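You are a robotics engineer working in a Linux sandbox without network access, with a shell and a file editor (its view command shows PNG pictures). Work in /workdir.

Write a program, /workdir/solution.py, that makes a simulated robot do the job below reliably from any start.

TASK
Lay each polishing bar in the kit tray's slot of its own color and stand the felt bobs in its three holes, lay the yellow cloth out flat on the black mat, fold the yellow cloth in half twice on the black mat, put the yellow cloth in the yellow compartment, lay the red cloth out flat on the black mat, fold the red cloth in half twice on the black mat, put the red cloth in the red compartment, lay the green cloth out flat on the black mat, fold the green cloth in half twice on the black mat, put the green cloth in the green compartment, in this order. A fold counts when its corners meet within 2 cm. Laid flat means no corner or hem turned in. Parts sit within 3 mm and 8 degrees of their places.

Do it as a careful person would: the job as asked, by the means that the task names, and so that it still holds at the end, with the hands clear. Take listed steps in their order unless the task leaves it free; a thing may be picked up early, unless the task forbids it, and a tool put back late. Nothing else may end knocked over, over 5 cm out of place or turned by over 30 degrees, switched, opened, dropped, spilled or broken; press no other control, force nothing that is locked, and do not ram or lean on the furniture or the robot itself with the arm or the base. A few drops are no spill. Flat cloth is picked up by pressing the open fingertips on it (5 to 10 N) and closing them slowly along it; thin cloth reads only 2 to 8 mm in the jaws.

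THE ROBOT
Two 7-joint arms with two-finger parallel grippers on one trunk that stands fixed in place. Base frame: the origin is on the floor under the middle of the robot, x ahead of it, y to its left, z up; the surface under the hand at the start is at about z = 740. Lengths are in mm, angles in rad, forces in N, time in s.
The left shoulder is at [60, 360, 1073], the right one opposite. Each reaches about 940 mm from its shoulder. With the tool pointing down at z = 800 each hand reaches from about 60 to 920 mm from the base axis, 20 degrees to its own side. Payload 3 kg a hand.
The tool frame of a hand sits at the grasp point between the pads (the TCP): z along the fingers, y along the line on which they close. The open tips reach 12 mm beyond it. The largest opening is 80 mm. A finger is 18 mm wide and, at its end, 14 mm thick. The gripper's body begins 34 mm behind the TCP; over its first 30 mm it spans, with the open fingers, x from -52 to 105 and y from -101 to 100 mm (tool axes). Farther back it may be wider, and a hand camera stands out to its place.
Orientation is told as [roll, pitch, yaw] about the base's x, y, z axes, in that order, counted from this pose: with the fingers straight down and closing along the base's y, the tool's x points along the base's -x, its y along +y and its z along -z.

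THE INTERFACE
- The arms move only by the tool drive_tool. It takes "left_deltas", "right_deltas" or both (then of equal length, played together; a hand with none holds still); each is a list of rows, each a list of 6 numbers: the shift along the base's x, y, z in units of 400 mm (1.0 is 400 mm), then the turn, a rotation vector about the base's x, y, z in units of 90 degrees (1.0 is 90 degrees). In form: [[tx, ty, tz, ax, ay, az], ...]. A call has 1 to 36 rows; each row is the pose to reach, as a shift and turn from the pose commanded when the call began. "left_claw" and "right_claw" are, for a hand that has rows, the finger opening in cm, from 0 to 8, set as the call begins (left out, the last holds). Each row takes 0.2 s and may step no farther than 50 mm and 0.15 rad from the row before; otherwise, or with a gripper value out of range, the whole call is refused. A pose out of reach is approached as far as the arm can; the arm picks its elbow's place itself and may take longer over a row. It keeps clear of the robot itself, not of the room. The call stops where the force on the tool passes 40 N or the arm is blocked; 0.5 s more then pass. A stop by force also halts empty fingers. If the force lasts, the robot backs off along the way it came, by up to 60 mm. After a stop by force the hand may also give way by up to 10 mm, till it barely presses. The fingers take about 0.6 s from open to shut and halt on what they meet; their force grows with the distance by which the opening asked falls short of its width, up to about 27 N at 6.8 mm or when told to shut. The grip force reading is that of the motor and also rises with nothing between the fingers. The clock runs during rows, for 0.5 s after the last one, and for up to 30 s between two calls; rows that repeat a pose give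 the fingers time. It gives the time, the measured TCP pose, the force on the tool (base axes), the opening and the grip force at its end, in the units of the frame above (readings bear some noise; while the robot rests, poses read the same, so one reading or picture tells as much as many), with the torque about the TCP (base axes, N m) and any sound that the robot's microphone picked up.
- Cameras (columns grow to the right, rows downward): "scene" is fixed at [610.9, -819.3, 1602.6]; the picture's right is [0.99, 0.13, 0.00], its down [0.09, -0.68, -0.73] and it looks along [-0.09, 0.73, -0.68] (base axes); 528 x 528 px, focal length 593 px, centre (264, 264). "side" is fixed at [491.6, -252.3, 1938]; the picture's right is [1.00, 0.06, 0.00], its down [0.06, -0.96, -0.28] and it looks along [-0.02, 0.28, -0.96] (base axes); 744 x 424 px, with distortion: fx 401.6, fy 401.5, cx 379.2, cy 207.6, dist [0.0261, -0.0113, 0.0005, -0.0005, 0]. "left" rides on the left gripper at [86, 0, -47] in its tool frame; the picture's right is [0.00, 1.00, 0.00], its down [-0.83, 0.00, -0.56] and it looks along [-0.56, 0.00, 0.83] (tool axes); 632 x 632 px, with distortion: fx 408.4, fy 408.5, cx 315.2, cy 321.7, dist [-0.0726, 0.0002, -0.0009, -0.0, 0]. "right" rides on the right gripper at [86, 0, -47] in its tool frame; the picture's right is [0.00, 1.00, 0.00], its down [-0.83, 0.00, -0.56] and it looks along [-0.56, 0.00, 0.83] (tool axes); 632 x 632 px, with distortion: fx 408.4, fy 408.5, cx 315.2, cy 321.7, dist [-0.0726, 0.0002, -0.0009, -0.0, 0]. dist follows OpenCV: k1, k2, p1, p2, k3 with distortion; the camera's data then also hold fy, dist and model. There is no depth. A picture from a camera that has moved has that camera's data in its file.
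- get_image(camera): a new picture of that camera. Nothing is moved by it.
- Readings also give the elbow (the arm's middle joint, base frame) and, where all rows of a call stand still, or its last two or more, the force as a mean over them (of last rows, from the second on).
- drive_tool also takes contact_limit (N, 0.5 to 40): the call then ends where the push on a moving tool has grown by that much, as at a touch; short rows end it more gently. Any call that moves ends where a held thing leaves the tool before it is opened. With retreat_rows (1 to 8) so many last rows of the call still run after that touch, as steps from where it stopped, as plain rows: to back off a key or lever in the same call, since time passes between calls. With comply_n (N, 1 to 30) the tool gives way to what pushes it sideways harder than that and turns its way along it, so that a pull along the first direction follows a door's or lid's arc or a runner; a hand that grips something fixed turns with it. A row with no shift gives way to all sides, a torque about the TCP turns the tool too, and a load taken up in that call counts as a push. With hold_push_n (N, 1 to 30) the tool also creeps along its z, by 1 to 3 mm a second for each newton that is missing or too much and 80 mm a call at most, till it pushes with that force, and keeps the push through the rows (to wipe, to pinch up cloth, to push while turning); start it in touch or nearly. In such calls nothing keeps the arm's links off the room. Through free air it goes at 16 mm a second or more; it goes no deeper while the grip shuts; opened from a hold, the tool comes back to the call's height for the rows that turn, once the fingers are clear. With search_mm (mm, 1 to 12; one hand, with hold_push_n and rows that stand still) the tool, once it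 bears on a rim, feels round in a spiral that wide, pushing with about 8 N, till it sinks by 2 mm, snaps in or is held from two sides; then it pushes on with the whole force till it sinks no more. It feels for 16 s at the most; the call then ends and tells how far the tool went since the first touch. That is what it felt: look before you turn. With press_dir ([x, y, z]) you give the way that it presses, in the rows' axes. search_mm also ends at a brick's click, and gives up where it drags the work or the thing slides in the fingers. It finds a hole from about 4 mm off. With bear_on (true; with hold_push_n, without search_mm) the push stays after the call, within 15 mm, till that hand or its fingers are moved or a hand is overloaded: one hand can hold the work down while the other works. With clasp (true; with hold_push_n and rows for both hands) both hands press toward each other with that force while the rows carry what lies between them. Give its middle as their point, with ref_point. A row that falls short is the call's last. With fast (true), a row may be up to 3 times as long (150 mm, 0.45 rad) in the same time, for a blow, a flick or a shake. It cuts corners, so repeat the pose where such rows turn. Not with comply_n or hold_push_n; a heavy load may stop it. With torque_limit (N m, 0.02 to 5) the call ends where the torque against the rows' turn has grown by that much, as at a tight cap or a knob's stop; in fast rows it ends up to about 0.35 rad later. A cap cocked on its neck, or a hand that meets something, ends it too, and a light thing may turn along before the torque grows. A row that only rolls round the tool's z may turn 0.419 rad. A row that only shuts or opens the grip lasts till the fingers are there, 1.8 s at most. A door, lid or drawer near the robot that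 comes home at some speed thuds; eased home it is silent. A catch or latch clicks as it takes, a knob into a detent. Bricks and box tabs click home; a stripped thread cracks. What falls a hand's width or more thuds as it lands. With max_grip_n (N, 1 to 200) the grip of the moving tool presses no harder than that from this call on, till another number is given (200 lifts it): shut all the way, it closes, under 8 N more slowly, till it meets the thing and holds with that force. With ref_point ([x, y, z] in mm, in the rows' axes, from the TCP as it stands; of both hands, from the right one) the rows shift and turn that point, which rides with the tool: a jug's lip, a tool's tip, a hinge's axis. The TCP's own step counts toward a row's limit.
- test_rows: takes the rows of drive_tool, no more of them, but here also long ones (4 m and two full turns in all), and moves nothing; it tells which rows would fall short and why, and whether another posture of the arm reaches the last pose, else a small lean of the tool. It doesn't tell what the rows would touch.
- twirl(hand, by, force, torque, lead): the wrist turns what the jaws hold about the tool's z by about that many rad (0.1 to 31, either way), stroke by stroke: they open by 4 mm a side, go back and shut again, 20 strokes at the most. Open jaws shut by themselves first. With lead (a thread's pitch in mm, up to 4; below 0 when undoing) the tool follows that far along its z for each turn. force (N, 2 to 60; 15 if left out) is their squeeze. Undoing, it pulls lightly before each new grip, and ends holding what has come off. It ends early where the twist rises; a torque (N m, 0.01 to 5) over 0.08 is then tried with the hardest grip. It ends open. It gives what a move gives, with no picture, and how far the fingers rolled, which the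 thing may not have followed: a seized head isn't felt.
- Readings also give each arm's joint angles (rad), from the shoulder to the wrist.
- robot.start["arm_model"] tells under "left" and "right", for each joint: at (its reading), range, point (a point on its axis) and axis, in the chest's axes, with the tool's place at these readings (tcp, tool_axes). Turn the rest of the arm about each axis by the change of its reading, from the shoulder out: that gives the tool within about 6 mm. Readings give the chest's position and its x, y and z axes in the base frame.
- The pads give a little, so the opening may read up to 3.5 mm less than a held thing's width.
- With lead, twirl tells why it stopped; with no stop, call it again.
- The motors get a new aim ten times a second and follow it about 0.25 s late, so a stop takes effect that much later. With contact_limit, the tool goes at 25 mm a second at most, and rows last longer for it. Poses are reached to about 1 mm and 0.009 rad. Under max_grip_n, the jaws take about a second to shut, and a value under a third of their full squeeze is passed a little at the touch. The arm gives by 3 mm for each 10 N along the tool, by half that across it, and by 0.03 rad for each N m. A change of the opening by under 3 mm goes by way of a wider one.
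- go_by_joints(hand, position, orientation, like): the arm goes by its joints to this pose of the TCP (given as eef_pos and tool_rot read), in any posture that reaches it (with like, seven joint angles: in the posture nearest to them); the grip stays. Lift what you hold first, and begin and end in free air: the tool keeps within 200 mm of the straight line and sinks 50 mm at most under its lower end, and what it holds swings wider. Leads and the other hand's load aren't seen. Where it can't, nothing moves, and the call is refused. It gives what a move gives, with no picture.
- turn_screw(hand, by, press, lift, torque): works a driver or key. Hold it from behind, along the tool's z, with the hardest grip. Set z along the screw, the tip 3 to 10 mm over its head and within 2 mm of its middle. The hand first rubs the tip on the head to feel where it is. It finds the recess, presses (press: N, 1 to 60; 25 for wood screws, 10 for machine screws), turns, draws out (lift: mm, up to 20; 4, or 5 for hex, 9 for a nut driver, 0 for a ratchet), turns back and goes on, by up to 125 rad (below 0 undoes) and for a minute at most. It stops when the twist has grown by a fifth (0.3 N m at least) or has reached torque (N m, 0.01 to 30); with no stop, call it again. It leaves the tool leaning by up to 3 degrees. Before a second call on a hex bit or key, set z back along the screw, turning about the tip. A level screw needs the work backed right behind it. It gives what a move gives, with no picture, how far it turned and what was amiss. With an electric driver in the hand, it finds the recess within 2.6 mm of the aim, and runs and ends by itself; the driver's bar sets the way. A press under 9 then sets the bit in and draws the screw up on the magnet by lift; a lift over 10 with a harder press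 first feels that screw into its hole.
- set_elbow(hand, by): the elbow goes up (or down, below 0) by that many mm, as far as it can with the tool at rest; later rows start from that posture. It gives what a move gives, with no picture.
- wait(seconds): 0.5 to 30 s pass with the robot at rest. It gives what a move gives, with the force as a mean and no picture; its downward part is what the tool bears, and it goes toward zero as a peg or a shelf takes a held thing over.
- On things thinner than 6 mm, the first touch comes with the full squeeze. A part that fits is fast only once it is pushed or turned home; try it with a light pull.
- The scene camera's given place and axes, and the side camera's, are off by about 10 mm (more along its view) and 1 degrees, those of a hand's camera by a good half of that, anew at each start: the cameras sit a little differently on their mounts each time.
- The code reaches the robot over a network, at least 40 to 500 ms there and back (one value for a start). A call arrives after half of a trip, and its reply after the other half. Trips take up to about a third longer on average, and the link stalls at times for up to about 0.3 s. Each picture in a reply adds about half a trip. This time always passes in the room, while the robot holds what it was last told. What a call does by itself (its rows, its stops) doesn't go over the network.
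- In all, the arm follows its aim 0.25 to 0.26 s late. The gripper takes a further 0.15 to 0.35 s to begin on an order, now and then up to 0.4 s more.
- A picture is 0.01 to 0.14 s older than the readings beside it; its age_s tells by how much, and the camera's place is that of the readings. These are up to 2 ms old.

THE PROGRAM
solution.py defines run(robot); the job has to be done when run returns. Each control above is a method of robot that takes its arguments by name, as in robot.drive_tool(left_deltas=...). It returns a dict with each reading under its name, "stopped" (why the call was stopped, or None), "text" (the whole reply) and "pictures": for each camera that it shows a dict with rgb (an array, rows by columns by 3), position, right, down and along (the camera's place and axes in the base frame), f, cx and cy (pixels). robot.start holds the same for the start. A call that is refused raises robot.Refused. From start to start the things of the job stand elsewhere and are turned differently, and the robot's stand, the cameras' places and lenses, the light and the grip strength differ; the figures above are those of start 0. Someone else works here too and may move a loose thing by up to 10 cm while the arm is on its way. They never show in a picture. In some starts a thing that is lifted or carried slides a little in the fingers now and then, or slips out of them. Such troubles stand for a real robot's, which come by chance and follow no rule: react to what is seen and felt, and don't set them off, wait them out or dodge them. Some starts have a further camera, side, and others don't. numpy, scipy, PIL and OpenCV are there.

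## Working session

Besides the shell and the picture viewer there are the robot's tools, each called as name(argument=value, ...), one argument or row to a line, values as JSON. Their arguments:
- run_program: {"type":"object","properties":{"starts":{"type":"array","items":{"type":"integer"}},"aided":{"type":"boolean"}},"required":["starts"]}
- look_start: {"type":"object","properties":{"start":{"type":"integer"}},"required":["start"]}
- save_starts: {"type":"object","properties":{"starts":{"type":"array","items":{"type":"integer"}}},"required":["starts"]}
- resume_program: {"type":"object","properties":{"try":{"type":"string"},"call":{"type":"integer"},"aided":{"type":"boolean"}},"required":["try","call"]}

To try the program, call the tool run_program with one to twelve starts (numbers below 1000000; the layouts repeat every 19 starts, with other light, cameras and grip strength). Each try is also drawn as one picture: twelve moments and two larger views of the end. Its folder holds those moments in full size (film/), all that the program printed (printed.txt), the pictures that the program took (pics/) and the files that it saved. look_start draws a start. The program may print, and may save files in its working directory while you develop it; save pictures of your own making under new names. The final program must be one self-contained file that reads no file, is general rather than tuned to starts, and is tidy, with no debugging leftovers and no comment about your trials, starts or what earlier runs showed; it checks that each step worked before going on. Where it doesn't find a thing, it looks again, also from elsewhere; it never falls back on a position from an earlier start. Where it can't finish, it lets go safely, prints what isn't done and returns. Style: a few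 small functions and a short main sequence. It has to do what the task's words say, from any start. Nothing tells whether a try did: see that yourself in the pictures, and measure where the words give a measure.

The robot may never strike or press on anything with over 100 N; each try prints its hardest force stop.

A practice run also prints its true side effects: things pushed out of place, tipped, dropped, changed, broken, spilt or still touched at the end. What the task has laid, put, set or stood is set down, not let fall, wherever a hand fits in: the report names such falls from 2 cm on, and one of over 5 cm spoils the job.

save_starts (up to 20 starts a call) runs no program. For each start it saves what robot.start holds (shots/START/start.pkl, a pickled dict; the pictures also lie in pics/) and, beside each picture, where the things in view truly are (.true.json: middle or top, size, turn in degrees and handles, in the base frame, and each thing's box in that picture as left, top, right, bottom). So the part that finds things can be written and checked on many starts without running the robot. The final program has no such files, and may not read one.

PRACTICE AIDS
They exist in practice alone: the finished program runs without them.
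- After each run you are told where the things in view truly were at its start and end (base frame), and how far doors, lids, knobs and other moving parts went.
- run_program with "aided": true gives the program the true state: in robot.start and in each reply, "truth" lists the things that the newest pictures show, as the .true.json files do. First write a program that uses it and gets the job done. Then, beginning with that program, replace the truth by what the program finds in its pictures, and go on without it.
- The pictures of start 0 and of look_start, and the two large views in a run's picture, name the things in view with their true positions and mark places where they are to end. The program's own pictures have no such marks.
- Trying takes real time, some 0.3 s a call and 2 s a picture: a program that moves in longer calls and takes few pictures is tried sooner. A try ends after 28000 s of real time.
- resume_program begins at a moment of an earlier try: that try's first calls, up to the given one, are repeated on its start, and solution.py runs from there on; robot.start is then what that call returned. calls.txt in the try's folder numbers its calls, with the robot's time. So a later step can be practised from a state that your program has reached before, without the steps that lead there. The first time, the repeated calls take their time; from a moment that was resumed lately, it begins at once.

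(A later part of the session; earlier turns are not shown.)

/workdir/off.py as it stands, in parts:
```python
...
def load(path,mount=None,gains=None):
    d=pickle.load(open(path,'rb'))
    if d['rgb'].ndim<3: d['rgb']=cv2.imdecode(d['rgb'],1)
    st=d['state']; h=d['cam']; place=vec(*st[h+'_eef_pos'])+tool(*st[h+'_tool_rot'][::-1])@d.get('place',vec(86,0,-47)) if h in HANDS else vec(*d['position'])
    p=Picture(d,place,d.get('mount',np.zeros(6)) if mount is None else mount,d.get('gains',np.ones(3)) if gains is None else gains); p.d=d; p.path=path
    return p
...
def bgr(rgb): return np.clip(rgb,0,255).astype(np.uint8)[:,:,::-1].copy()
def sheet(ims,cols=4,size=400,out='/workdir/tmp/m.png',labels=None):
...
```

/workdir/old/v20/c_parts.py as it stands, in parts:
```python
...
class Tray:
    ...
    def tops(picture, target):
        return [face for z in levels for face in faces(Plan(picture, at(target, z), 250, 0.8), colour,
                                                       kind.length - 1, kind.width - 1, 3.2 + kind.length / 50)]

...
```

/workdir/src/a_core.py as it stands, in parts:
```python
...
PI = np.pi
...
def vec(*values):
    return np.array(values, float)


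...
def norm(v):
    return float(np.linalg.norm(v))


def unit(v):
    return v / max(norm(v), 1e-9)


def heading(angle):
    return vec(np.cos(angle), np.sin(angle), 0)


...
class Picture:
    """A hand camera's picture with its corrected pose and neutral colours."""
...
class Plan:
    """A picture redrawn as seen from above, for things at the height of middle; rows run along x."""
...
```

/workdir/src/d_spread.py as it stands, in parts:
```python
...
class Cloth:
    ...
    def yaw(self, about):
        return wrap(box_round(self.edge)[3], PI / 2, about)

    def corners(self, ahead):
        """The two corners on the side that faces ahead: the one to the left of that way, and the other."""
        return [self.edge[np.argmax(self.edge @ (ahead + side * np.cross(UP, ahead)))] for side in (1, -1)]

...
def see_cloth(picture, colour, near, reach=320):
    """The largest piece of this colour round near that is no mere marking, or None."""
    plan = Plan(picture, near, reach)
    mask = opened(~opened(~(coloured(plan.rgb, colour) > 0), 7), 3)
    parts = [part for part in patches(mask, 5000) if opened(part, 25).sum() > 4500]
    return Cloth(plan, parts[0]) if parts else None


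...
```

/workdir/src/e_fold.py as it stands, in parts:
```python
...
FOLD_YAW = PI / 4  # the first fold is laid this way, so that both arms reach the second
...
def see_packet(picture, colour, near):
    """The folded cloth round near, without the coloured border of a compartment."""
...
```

```bash
cd /workdir; ls runs/032_start78/pics | tail -8; ls runs/032_start78/pics | wc -l; cat runs/032_start78/pics/$(ls runs/032_start78/pics | grep json | tail -1) | tr -d ' \n' | cut -c1-600; echo; tail -5 runs/032_start78/calls.txt | cut -c1-200; ls runs/032_start78/film; cat tmp/cc.py
```

```text
744_right.json
744_right.png
746_right.json
746_right.png
748_right.json
748_right.png
750_right.json
750_right.png
236
{"position":[318.1,-396.0,927.1],"right":[-0.7083,0.7059,0.0011],"down":[0.6195,0.6209,0.4804],"along":[0.3385,0.3409,-0.8771],"f":408.4,"cx":315.2,"cy":321.7,"fy":408.5,"dist":[-0.0726,0.0002,-0.0009,-0.0,0],"model":"radial","age_s":0.022}

689 1506.4 s drive_tool
690 1508.0 s drive_tool
691 1509.2 s drive_tool
692 1510.8 s drive_tool
693 1512.9 s drive_tool
00_0s.png
01_57s.png
02_90s.png
03_149s.png
04_230s.png
05_371s.png
06_513s.png
07_743s.png
08_872s.png
09_1075s.png
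10_1259s.png
11_1513s.png
# corner zooms of check_corners pictures with the detected hems
from off import *
import off; off.log=lambda *a:0
import sys,re
def nm(im): return np.clip(im*(235/np.percentile(im,99)),0,255).astype(np.uint8)
def cases(run):
  for f in sorted(glob.glob(f'runs/{run}_start*/log.txt'),key=lambda f:(f[5:8],int(re.search(r'start(\d+)',f)[1]))):
    L=open(f).read().split('\n'); d=f[:-8]; s=re.search(r'start(\d+)',f)[1]
    for i,l in enumerate(L):
        if l.startswith(('CLOTH','STOWED')): mid=vec(*eval(l.split()[2]))
        m=re.match(r'  pic (\d+) \w+ (.*check_corners)',l)
        if m and L[i+1].startswith('GAP') and 'next_step' not in m[2]:
            p=load(f'{d}/s{int(m[1]):03d}.pkl'); col=max(CELLS,key=lambda c:(coloured(Plan(p,mid,30,2).rgb,c)>0).sum())
            yield f'{f[6:8]}/{s}:{m[1]}',p,col,mid,float(L[i+1].split()[1]),m[2]
if __name__=='__main__':
  ims=[];lab=[]
  for name,p,col,mid,g,who in cases(sys.argv[1]):
    if not re.search(sys.argv[2],who): continue
    c=see_packet(p,col,mid); ahead,left=heading(c.yaw(0)),heading(c.yaw(0)+PI/2); k=c.corners(-ahead)[0]
    pl=Plan(p,k+22*(ahead+left),32,.25); g0=pl.rgb.max(axis=2); med=np.median(g0[g0>np.percentile(g0,40)]); im=cv2.cvtColor(np.clip((g0/med-.6)*480,0,255).astype(np.uint8),cv2.COLOR_GRAY2BGR)
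    for along,out in ((left,-ahead),(ahead,-left)):
        r,o=c.rim(k+30*along,out,22); ins=hem_insets(p,r,o,15)
        for a,b in list(zip(np.arange(-15,15,.5),ins))[::4]:
            q=(r+a*np.cross(UP,o)-b*o-pl.corner)/pl.cell; cv2.circle(im,(int(q[1]),int(q[0])),1,(0,0,255),-1)
    q=(k-pl.corner)/pl.cell; cv2.circle(im,(int(q[1]),int(q[0])),80,(0,200,0),1)
    ims.append(im[::-1,::-1].copy()); lab.append(f'{name} G{g:.0f}')
  sheet(ims,int(sys.argv[3]),int(sys.argv[4]),labels=lab)
```

View /workdir/runs/032_start83/film.png

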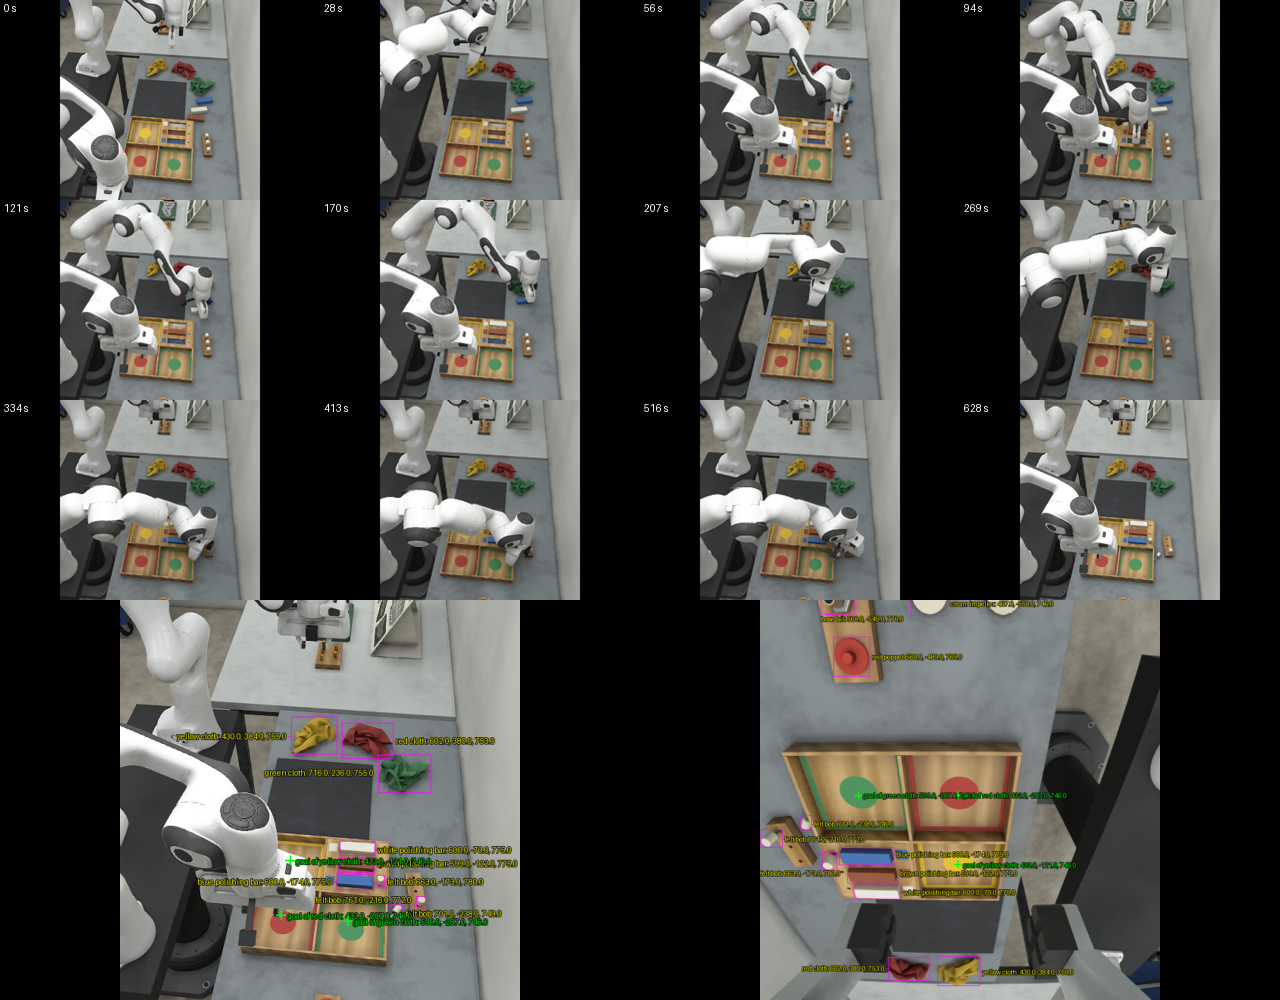

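```bash
cd /workdir && cat > tmp/fin.py <<'E'
# pictures of the successful attempt of each cloth in clean runs
from off import *
import off; off.log=lambda *a:0
import sys,re,json
def ld(f,g=np.ones(3)):
    d=json.load(open(f)); d['rgb']=cv2.imread(f[:-4]+'png')[:,:,::-1]; return Picture(d,vec(*d['position']),np.zeros(6),g)
def runs(run):
  for d in sorted(glob.glob(f'runs/{run}_start*'),key=lambda f:int(f.split('start')[1])):
    if 'is packed' not in open(d+'/printed.txt').read(): continue
    s=int(d.split('start')[1]); sh={15:vec(-50,50,0),17:vec(50,50,0)}.get(s%19,vec(0,0,0)); mat=vec(480,130,744)+sh
    cells={c:vec(x,y,751)+sh for c,x,y in(('yellow',427,-122),('red',427,-288),('green',593,-288))}
    F=sorted(glob.glob(d+'/pics/*_right.json'),key=lambda f:int(os.path.basename(f).split('_')[0])); tops=[]; close=None; out={}; g=None
    for f in F:
        j=json.load(open(f)); e,a=vec(*j['position']),vec(*j['along']); t=e+a*(747-e[2])/a[2]; dist=norm(t-e)
        if norm(t-mat)<25 and abs(dist-400)<15 and abs(j['right'][0])>.98: tops.append(f)
        if norm(t-mat)<25 and g is None: tint=np.median(Plan(ld(f),mat,100,4.).rgb,axis=(0,1)); g=tint.mean()/tint
        if abs(dist-200)<15 and abs(j['right'][1]-.707)<.05:
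            if norm(t-mat)<110: close=f; fresh=True
            else:
                c=min(cells,key=lambda c:norm(t+vec(40,40,0)-cells[c]))
                if fresh: out[c]=[tops[-3],tops[-2],close,f]
                out[c][3]=f; fresh=False
    for c in out: yield s,c,mat,cells[c],[ld(f,g) for f in out[c]]
def grey(rgb):
    g0=rgb.max(axis=2); med=np.median(g0[g0>np.percentile(g0,40)]); return cv2.cvtColor(np.clip((g0/med-.5)*380,0,255).astype(np.uint8),cv2.COLOR_GRAY2BGR)
if __name__=='__main__':
  ims=[];lab=[]; mode=sys.argv[2]
  for s,c,mat,cell,P in runs(sys.argv[1]):
    if mode in'01': im=bgr(Plan(P[int(mode)],mat,165).rgb*1.2)
    elif mode=='e': im=bgr(Plan(P[3],cell,90,.6).rgb*1.15)
    else:
        p=P[int(mode)]; cl=see_packet(p,c,cell if mode=='3' else mat+vec(10,10,3)); ahead,left=heading(cl.yaw(0)),heading(cl.yaw(0)+PI/2); k=cl.corners(-ahead)[0]
        pl=Plan(p,k+20*(ahead+left),30,.25); im=grey(pl.rgb); q=(k-pl.corner)/pl.cell; cv2.circle(im,(int(q[1]),int(q[0])),80,(0,200,0),1)
    ims.append(im[::-1,::-1].copy()); lab.append(f'{s}{c[0]}')
  sheet(ims,9,int(sys.argv[3]),labels=lab,out=f'tmp/m{mode}.png')
E
for m in 0 1 2 3 e; do ./py tmp/fin.py 032 $m 190; done
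```

```text
/workdir/tmp/fin.py:14: RuntimeWarning: divide by zero encountered in divide
  j=json.load(open(f)); e,a=vec(*j['position']),vec(*j['along']); t=e+a*(747-e[2])/a[2]; dist=norm(t-e)
/workdir/tmp/fin.py:14: RuntimeWarning: invalid value encountered in divide
  j=json.load(open(f)); e,a=vec(*j['position']),vec(*j['along']); t=e+a*(747-e[2])/a[2]; dist=norm(t-e)
/workdir/tmp/fin.py:14: RuntimeWarning: divide by zero encountered in divide
  j=json.load(open(f)); e,a=vec(*j['position']),vec(*j['along']); t=e+a*(747-e[2])/a[2]; dist=norm(t-e)
/workdir/tmp/fin.py:14: RuntimeWarning: invalid value encountered in divide
  j=json.load(open(f)); e,a=vec(*j['position']),vec(*j['along']); t=e+a*(747-e[2])/a[2]; dist=norm(t-e)
/workdir/tmp/fin.py:14: RuntimeWarning: divide by zero encountered in divide
  j=json.load(open(f)); e,a=vec(*j['position']),vec(*j['along']); t=e+a*(747-e[2])/a[2]; dist=norm(t-e)
/workdir/tmp/fin.py:14: RuntimeWarning: invalid value encountered in divide
  j=json.load(open(f)); e,a=vec(*j['position']),vec(*j['along']); t=e+a*(747-e[2])/a[2]; dist=norm(t-e)
/workdir/tmp/fin.py:14: RuntimeWarning: divide by zero encountered in divide
  j=json.load(open(f)); e,a=vec(*j['position']),vec(*j['along']); t=e+a*(747-e[2])/a[2]; dist=norm(t-e)
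/workdir/tmp/fin.py:14: RuntimeWarning: invalid value encountered in divide
  j=json.load(open(f)); e,a=vec(*j['position']),vec(*j['along']); t=e+a*(747-e[2])/a[2]; dist=norm(t-e)
/workdir/tmp/fin.py:14: RuntimeWarning: divide by zero encountered in divide
  j=json.load(open(f)); e,a=vec(*j['position']),vec(*j['along']); t=e+a*(747-e[2])/a[2]; dist=norm(t-e)
/workdir/tmp/fin.py:14: RuntimeWarning: invalid value encountered in divide
  j=json.load(open(f)); e,a=vec(*j['position']),vec(*j['along']); t=e+a*(747-e[2])/a[2]; dist=norm(t-e)
```

View /workdir/tmp/m0.png

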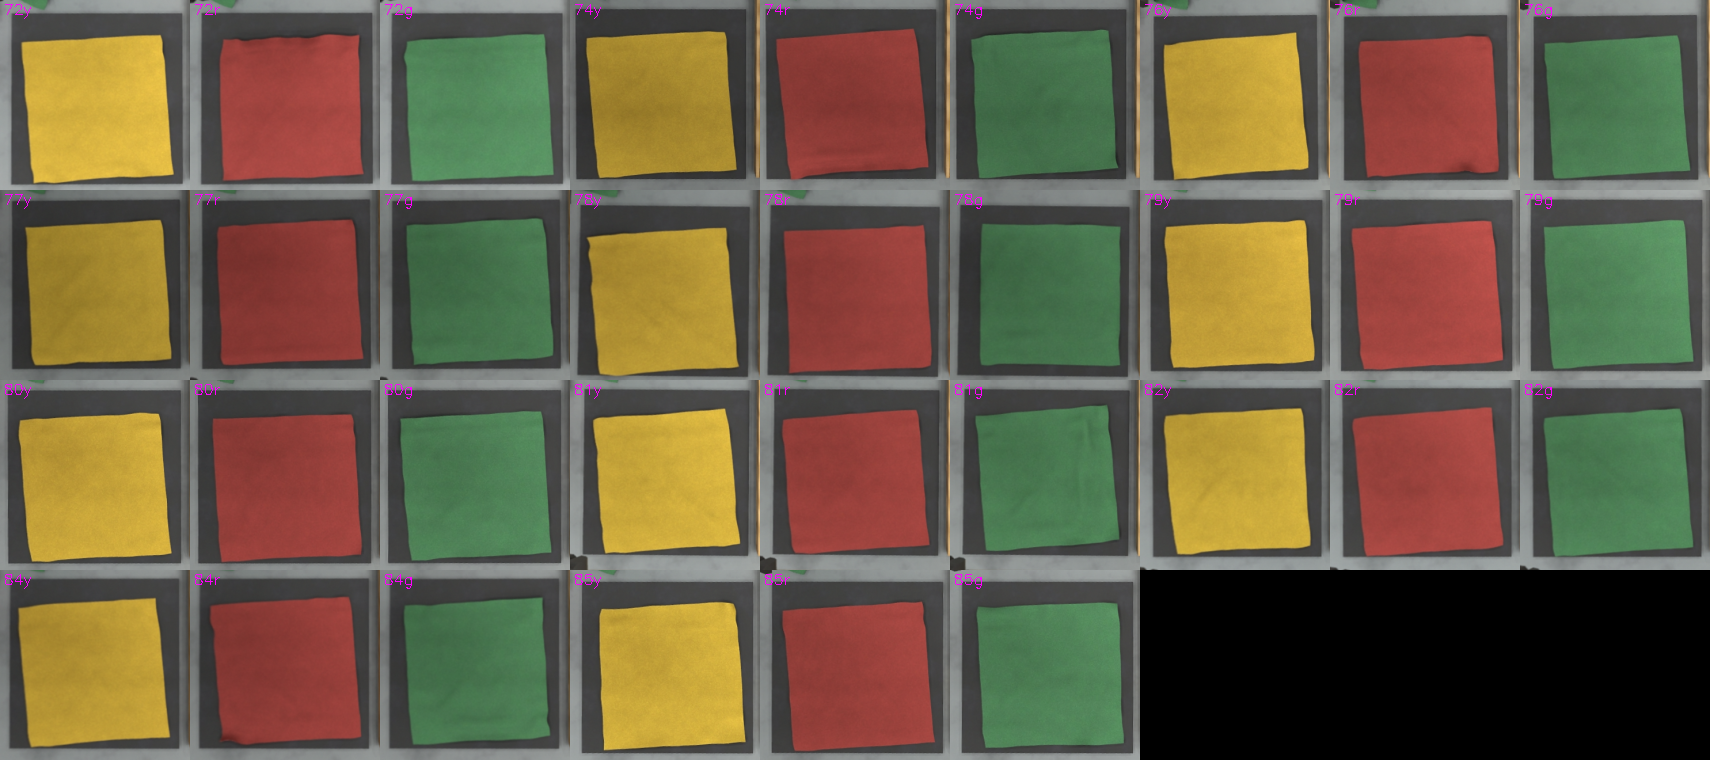

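View /workdir/tmp/m1.png

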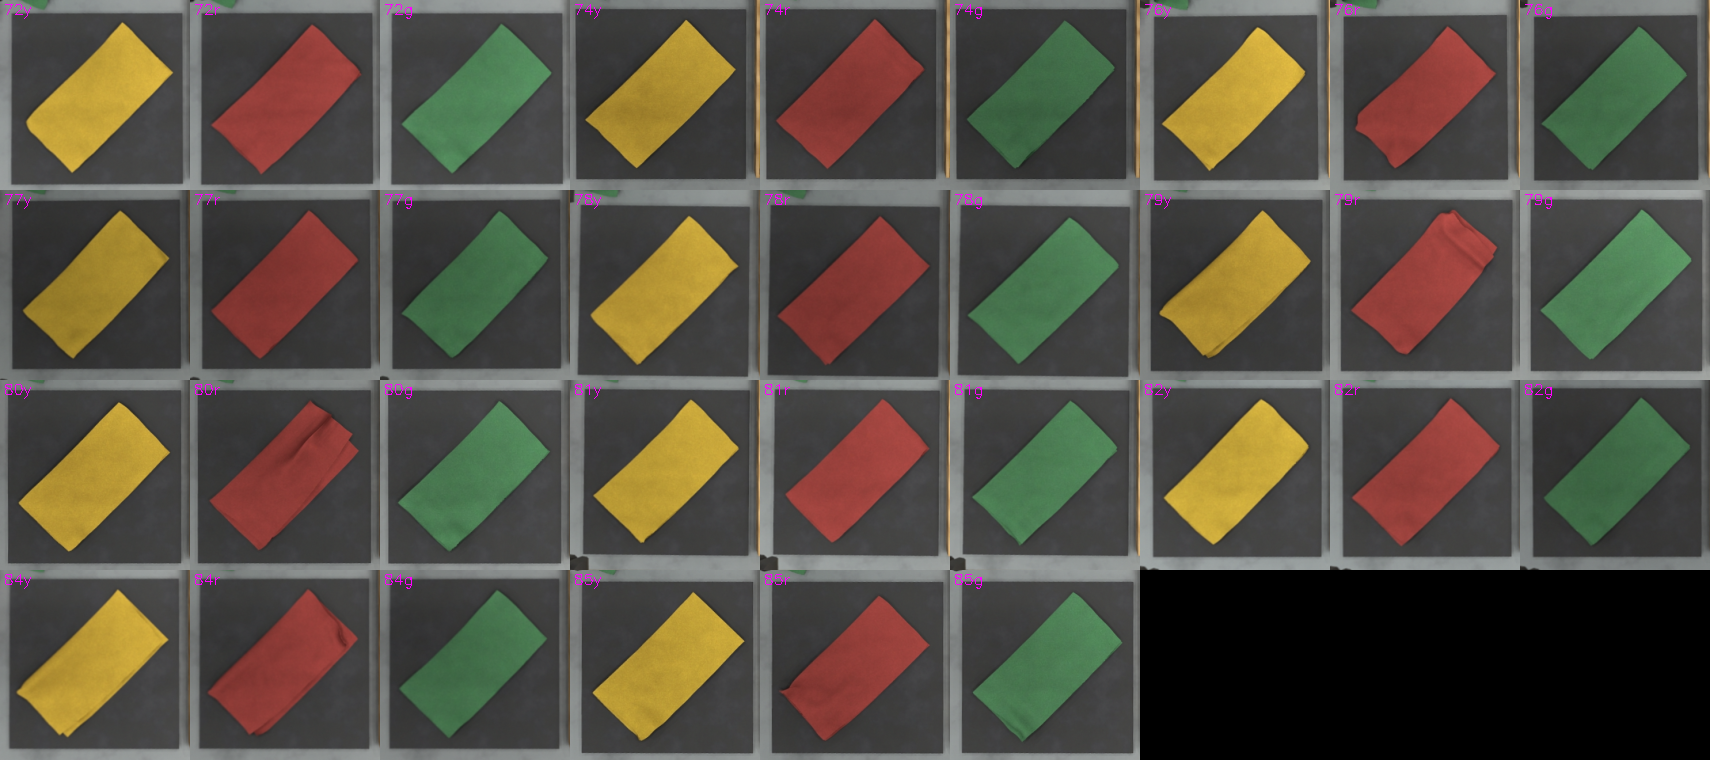

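View /workdir/tmp/m2.png

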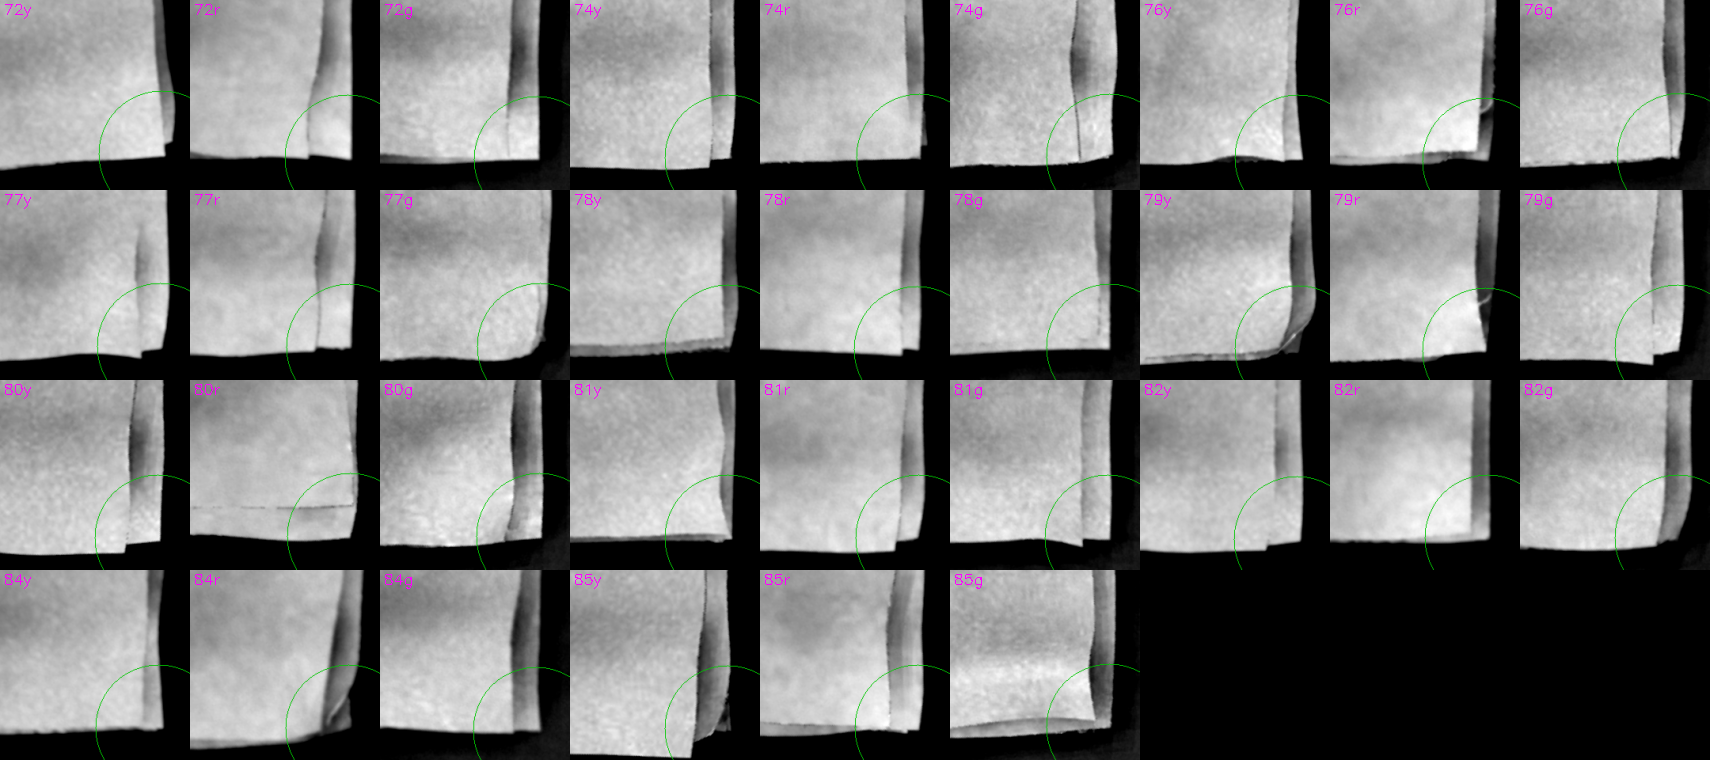

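View /workdir/tmp/m3.png

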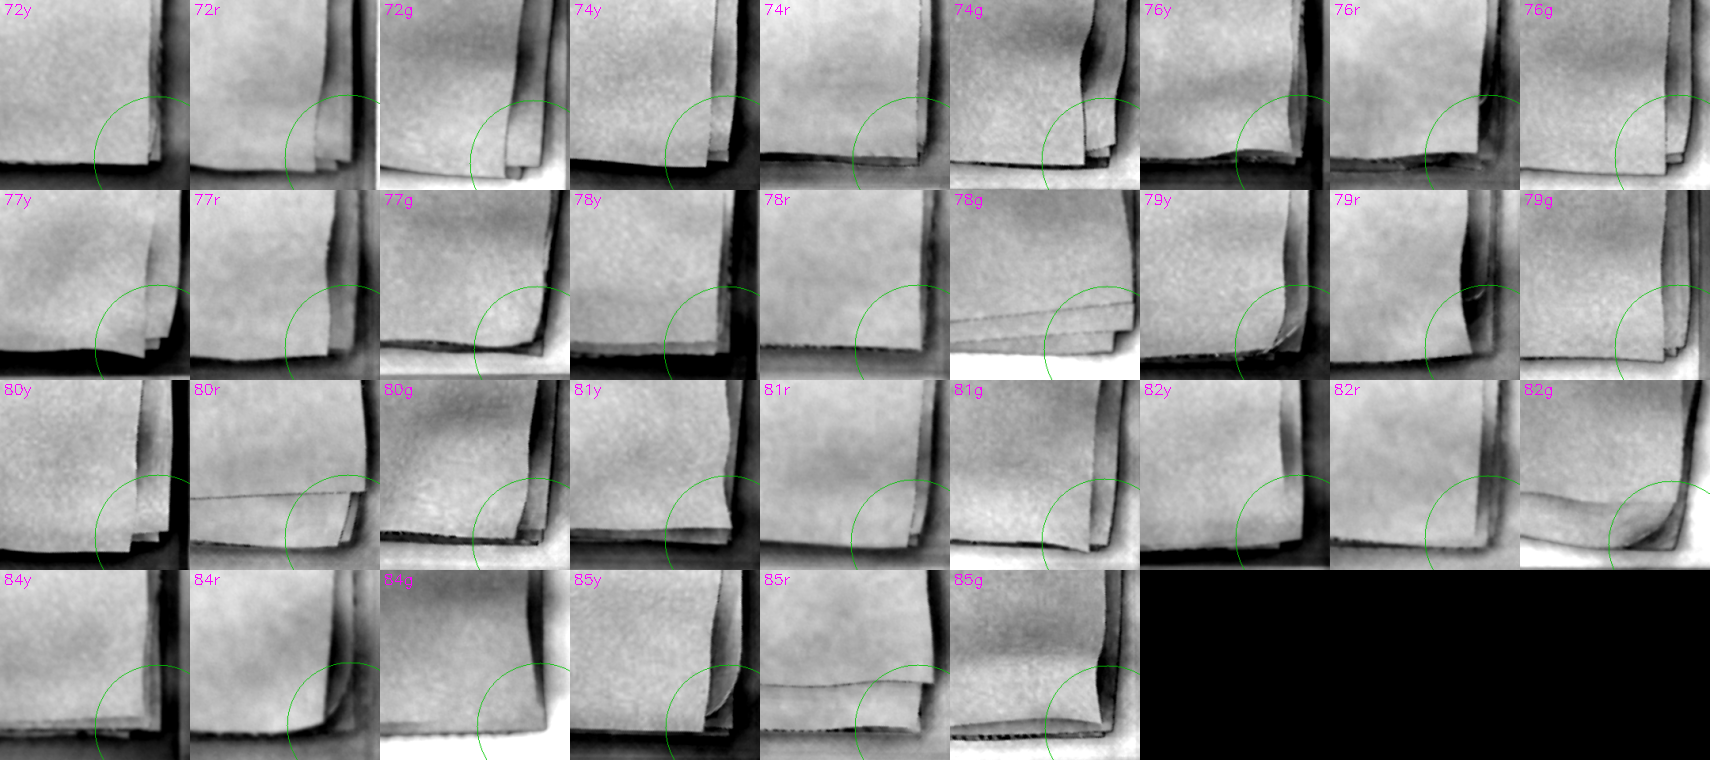

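View /workdir/tmp/me.png

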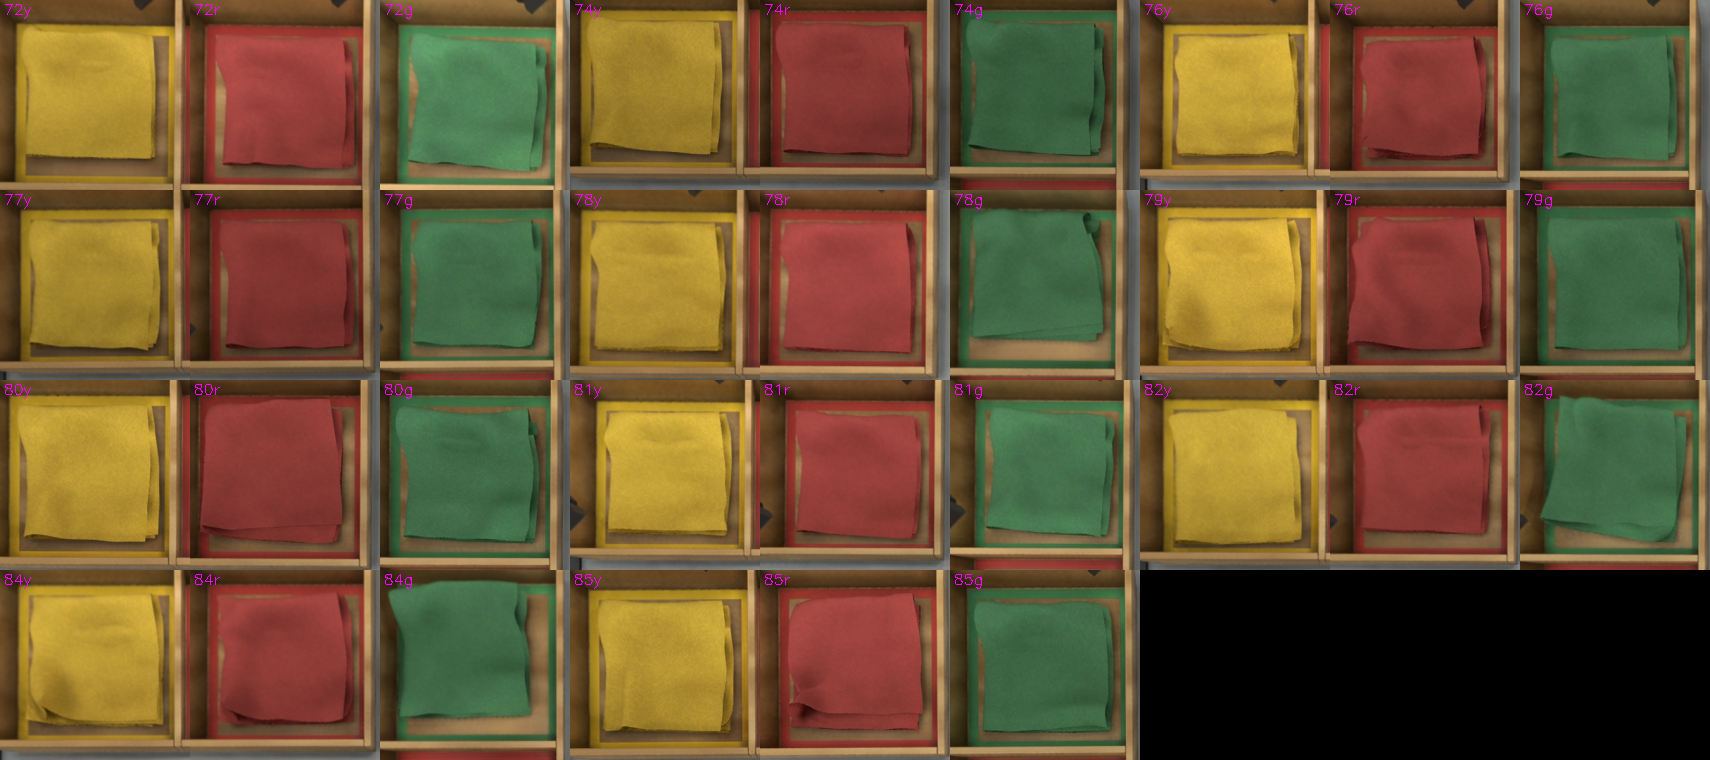

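```bash
cd /workdir && cat > tmp/fz.py <<'E'
import sys; sys.path.insert(0,'tmp')
from fin import *
np.seterr(all='ignore')
ims=[[] for _ in range(4)];lab=[]
for s,c,mat,cell,P in runs(sys.argv[1]):
    if f'{s}{c[0]}' not in sys.argv: continue
    cl=see_cloth(P[1],c,mat); lab.append(f'{s}{c[0]}')
    for i,k in enumerate(cl.corners(-heading(cl.yaw(FOLD_YAW)))):
        ims[i].append(grey(Plan(P[1],k+18*unit(cl.middle-k),35,.25).rgb)[::-1,::-1].copy())
    for i in (2,3):
        p=P[i]; cl=see_packet(p,c,cell if i==3 else mat+vec(10,10,3)); ahead,left=heading(cl.yaw(0)),heading(cl.yaw(0)+PI/2); k=cl.corners(-ahead)[0]
        pl=Plan(p,k+16*(ahead+left),28,.2); g=pl.rgb.max(axis=2); im=cv2.cvtColor(np.clip((g/np.percentile(g,70))**1.5*200,0,255).astype(np.uint8),cv2.COLOR_GRAY2BGR); q=(k-pl.corner)/pl.cell; cv2.circle(im,(int(q[1]),int(q[0])),100,(0,200,0),1)
        ims[i].append(im[::-1,::-1].copy())
sheet(sum(ims,[]),len(lab),220,labels=lab*4)
E
./py tmp/fz.py 032 76r 79r 79y 84r 85y 77g 80r 82g
```

```text
(no output)
```

View /workdir/tmp/m.png

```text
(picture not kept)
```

```bash
cd /workdir && python3 - <<'E'
import glob,re,numpy as np
P=lambda h,l:np.array(eval(re.search(r' %s(\[[^\]]*\])'%h,l)[1]))
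F=lambda h,l:eval(re.search(r' %s\[[^\]]*\] F(\S+)'%h,l)[1])[2]
for key in ('draw/touch/press','fold_once/pinch/touch/press','fold_again/pinch/touch/press','bare_lower_hem/touch/press','clamp_crease/touch/press'):
    Z=[(P('r',l)[2],F('r',l)) for f in glob.glob('runs/03[01]_start*/log.txt') for l in open(f) if key in l and ' r[' in l and 'stopped' not in l]
    Z=np.array(Z); print(key,len(Z),np.percentile(Z[:,0],[2,10,25,50,75,90,98]).round(1),np.percentile(Z[:,1],[5,50,95]))
E
```

```text
draw/touch/press 106 [756.8 756.9 757.  757.  757.1 757.2 757.2] [3.25 5.   7.  ]
fold_once/pinch/touch/press 68 [757.1 757.2 757.3 757.4 757.4 757.5 757.6] [5.   7.   9.65]
fold_again/pinch/touch/press 66 [756.3 756.4 756.4 756.5 756.6 756.7 756.8] [5.25 7.   9.75]
bare_lower_hem/touch/press 70 [757.  757.1 757.1 757.2 757.3 757.4 757.5] [2.45 4.   5.  ]
clamp_crease/touch/press 51 [756.3 756.4 756.4 756.6 756.7 756.7 757. ] [ 7.5 11.  16.5]
```

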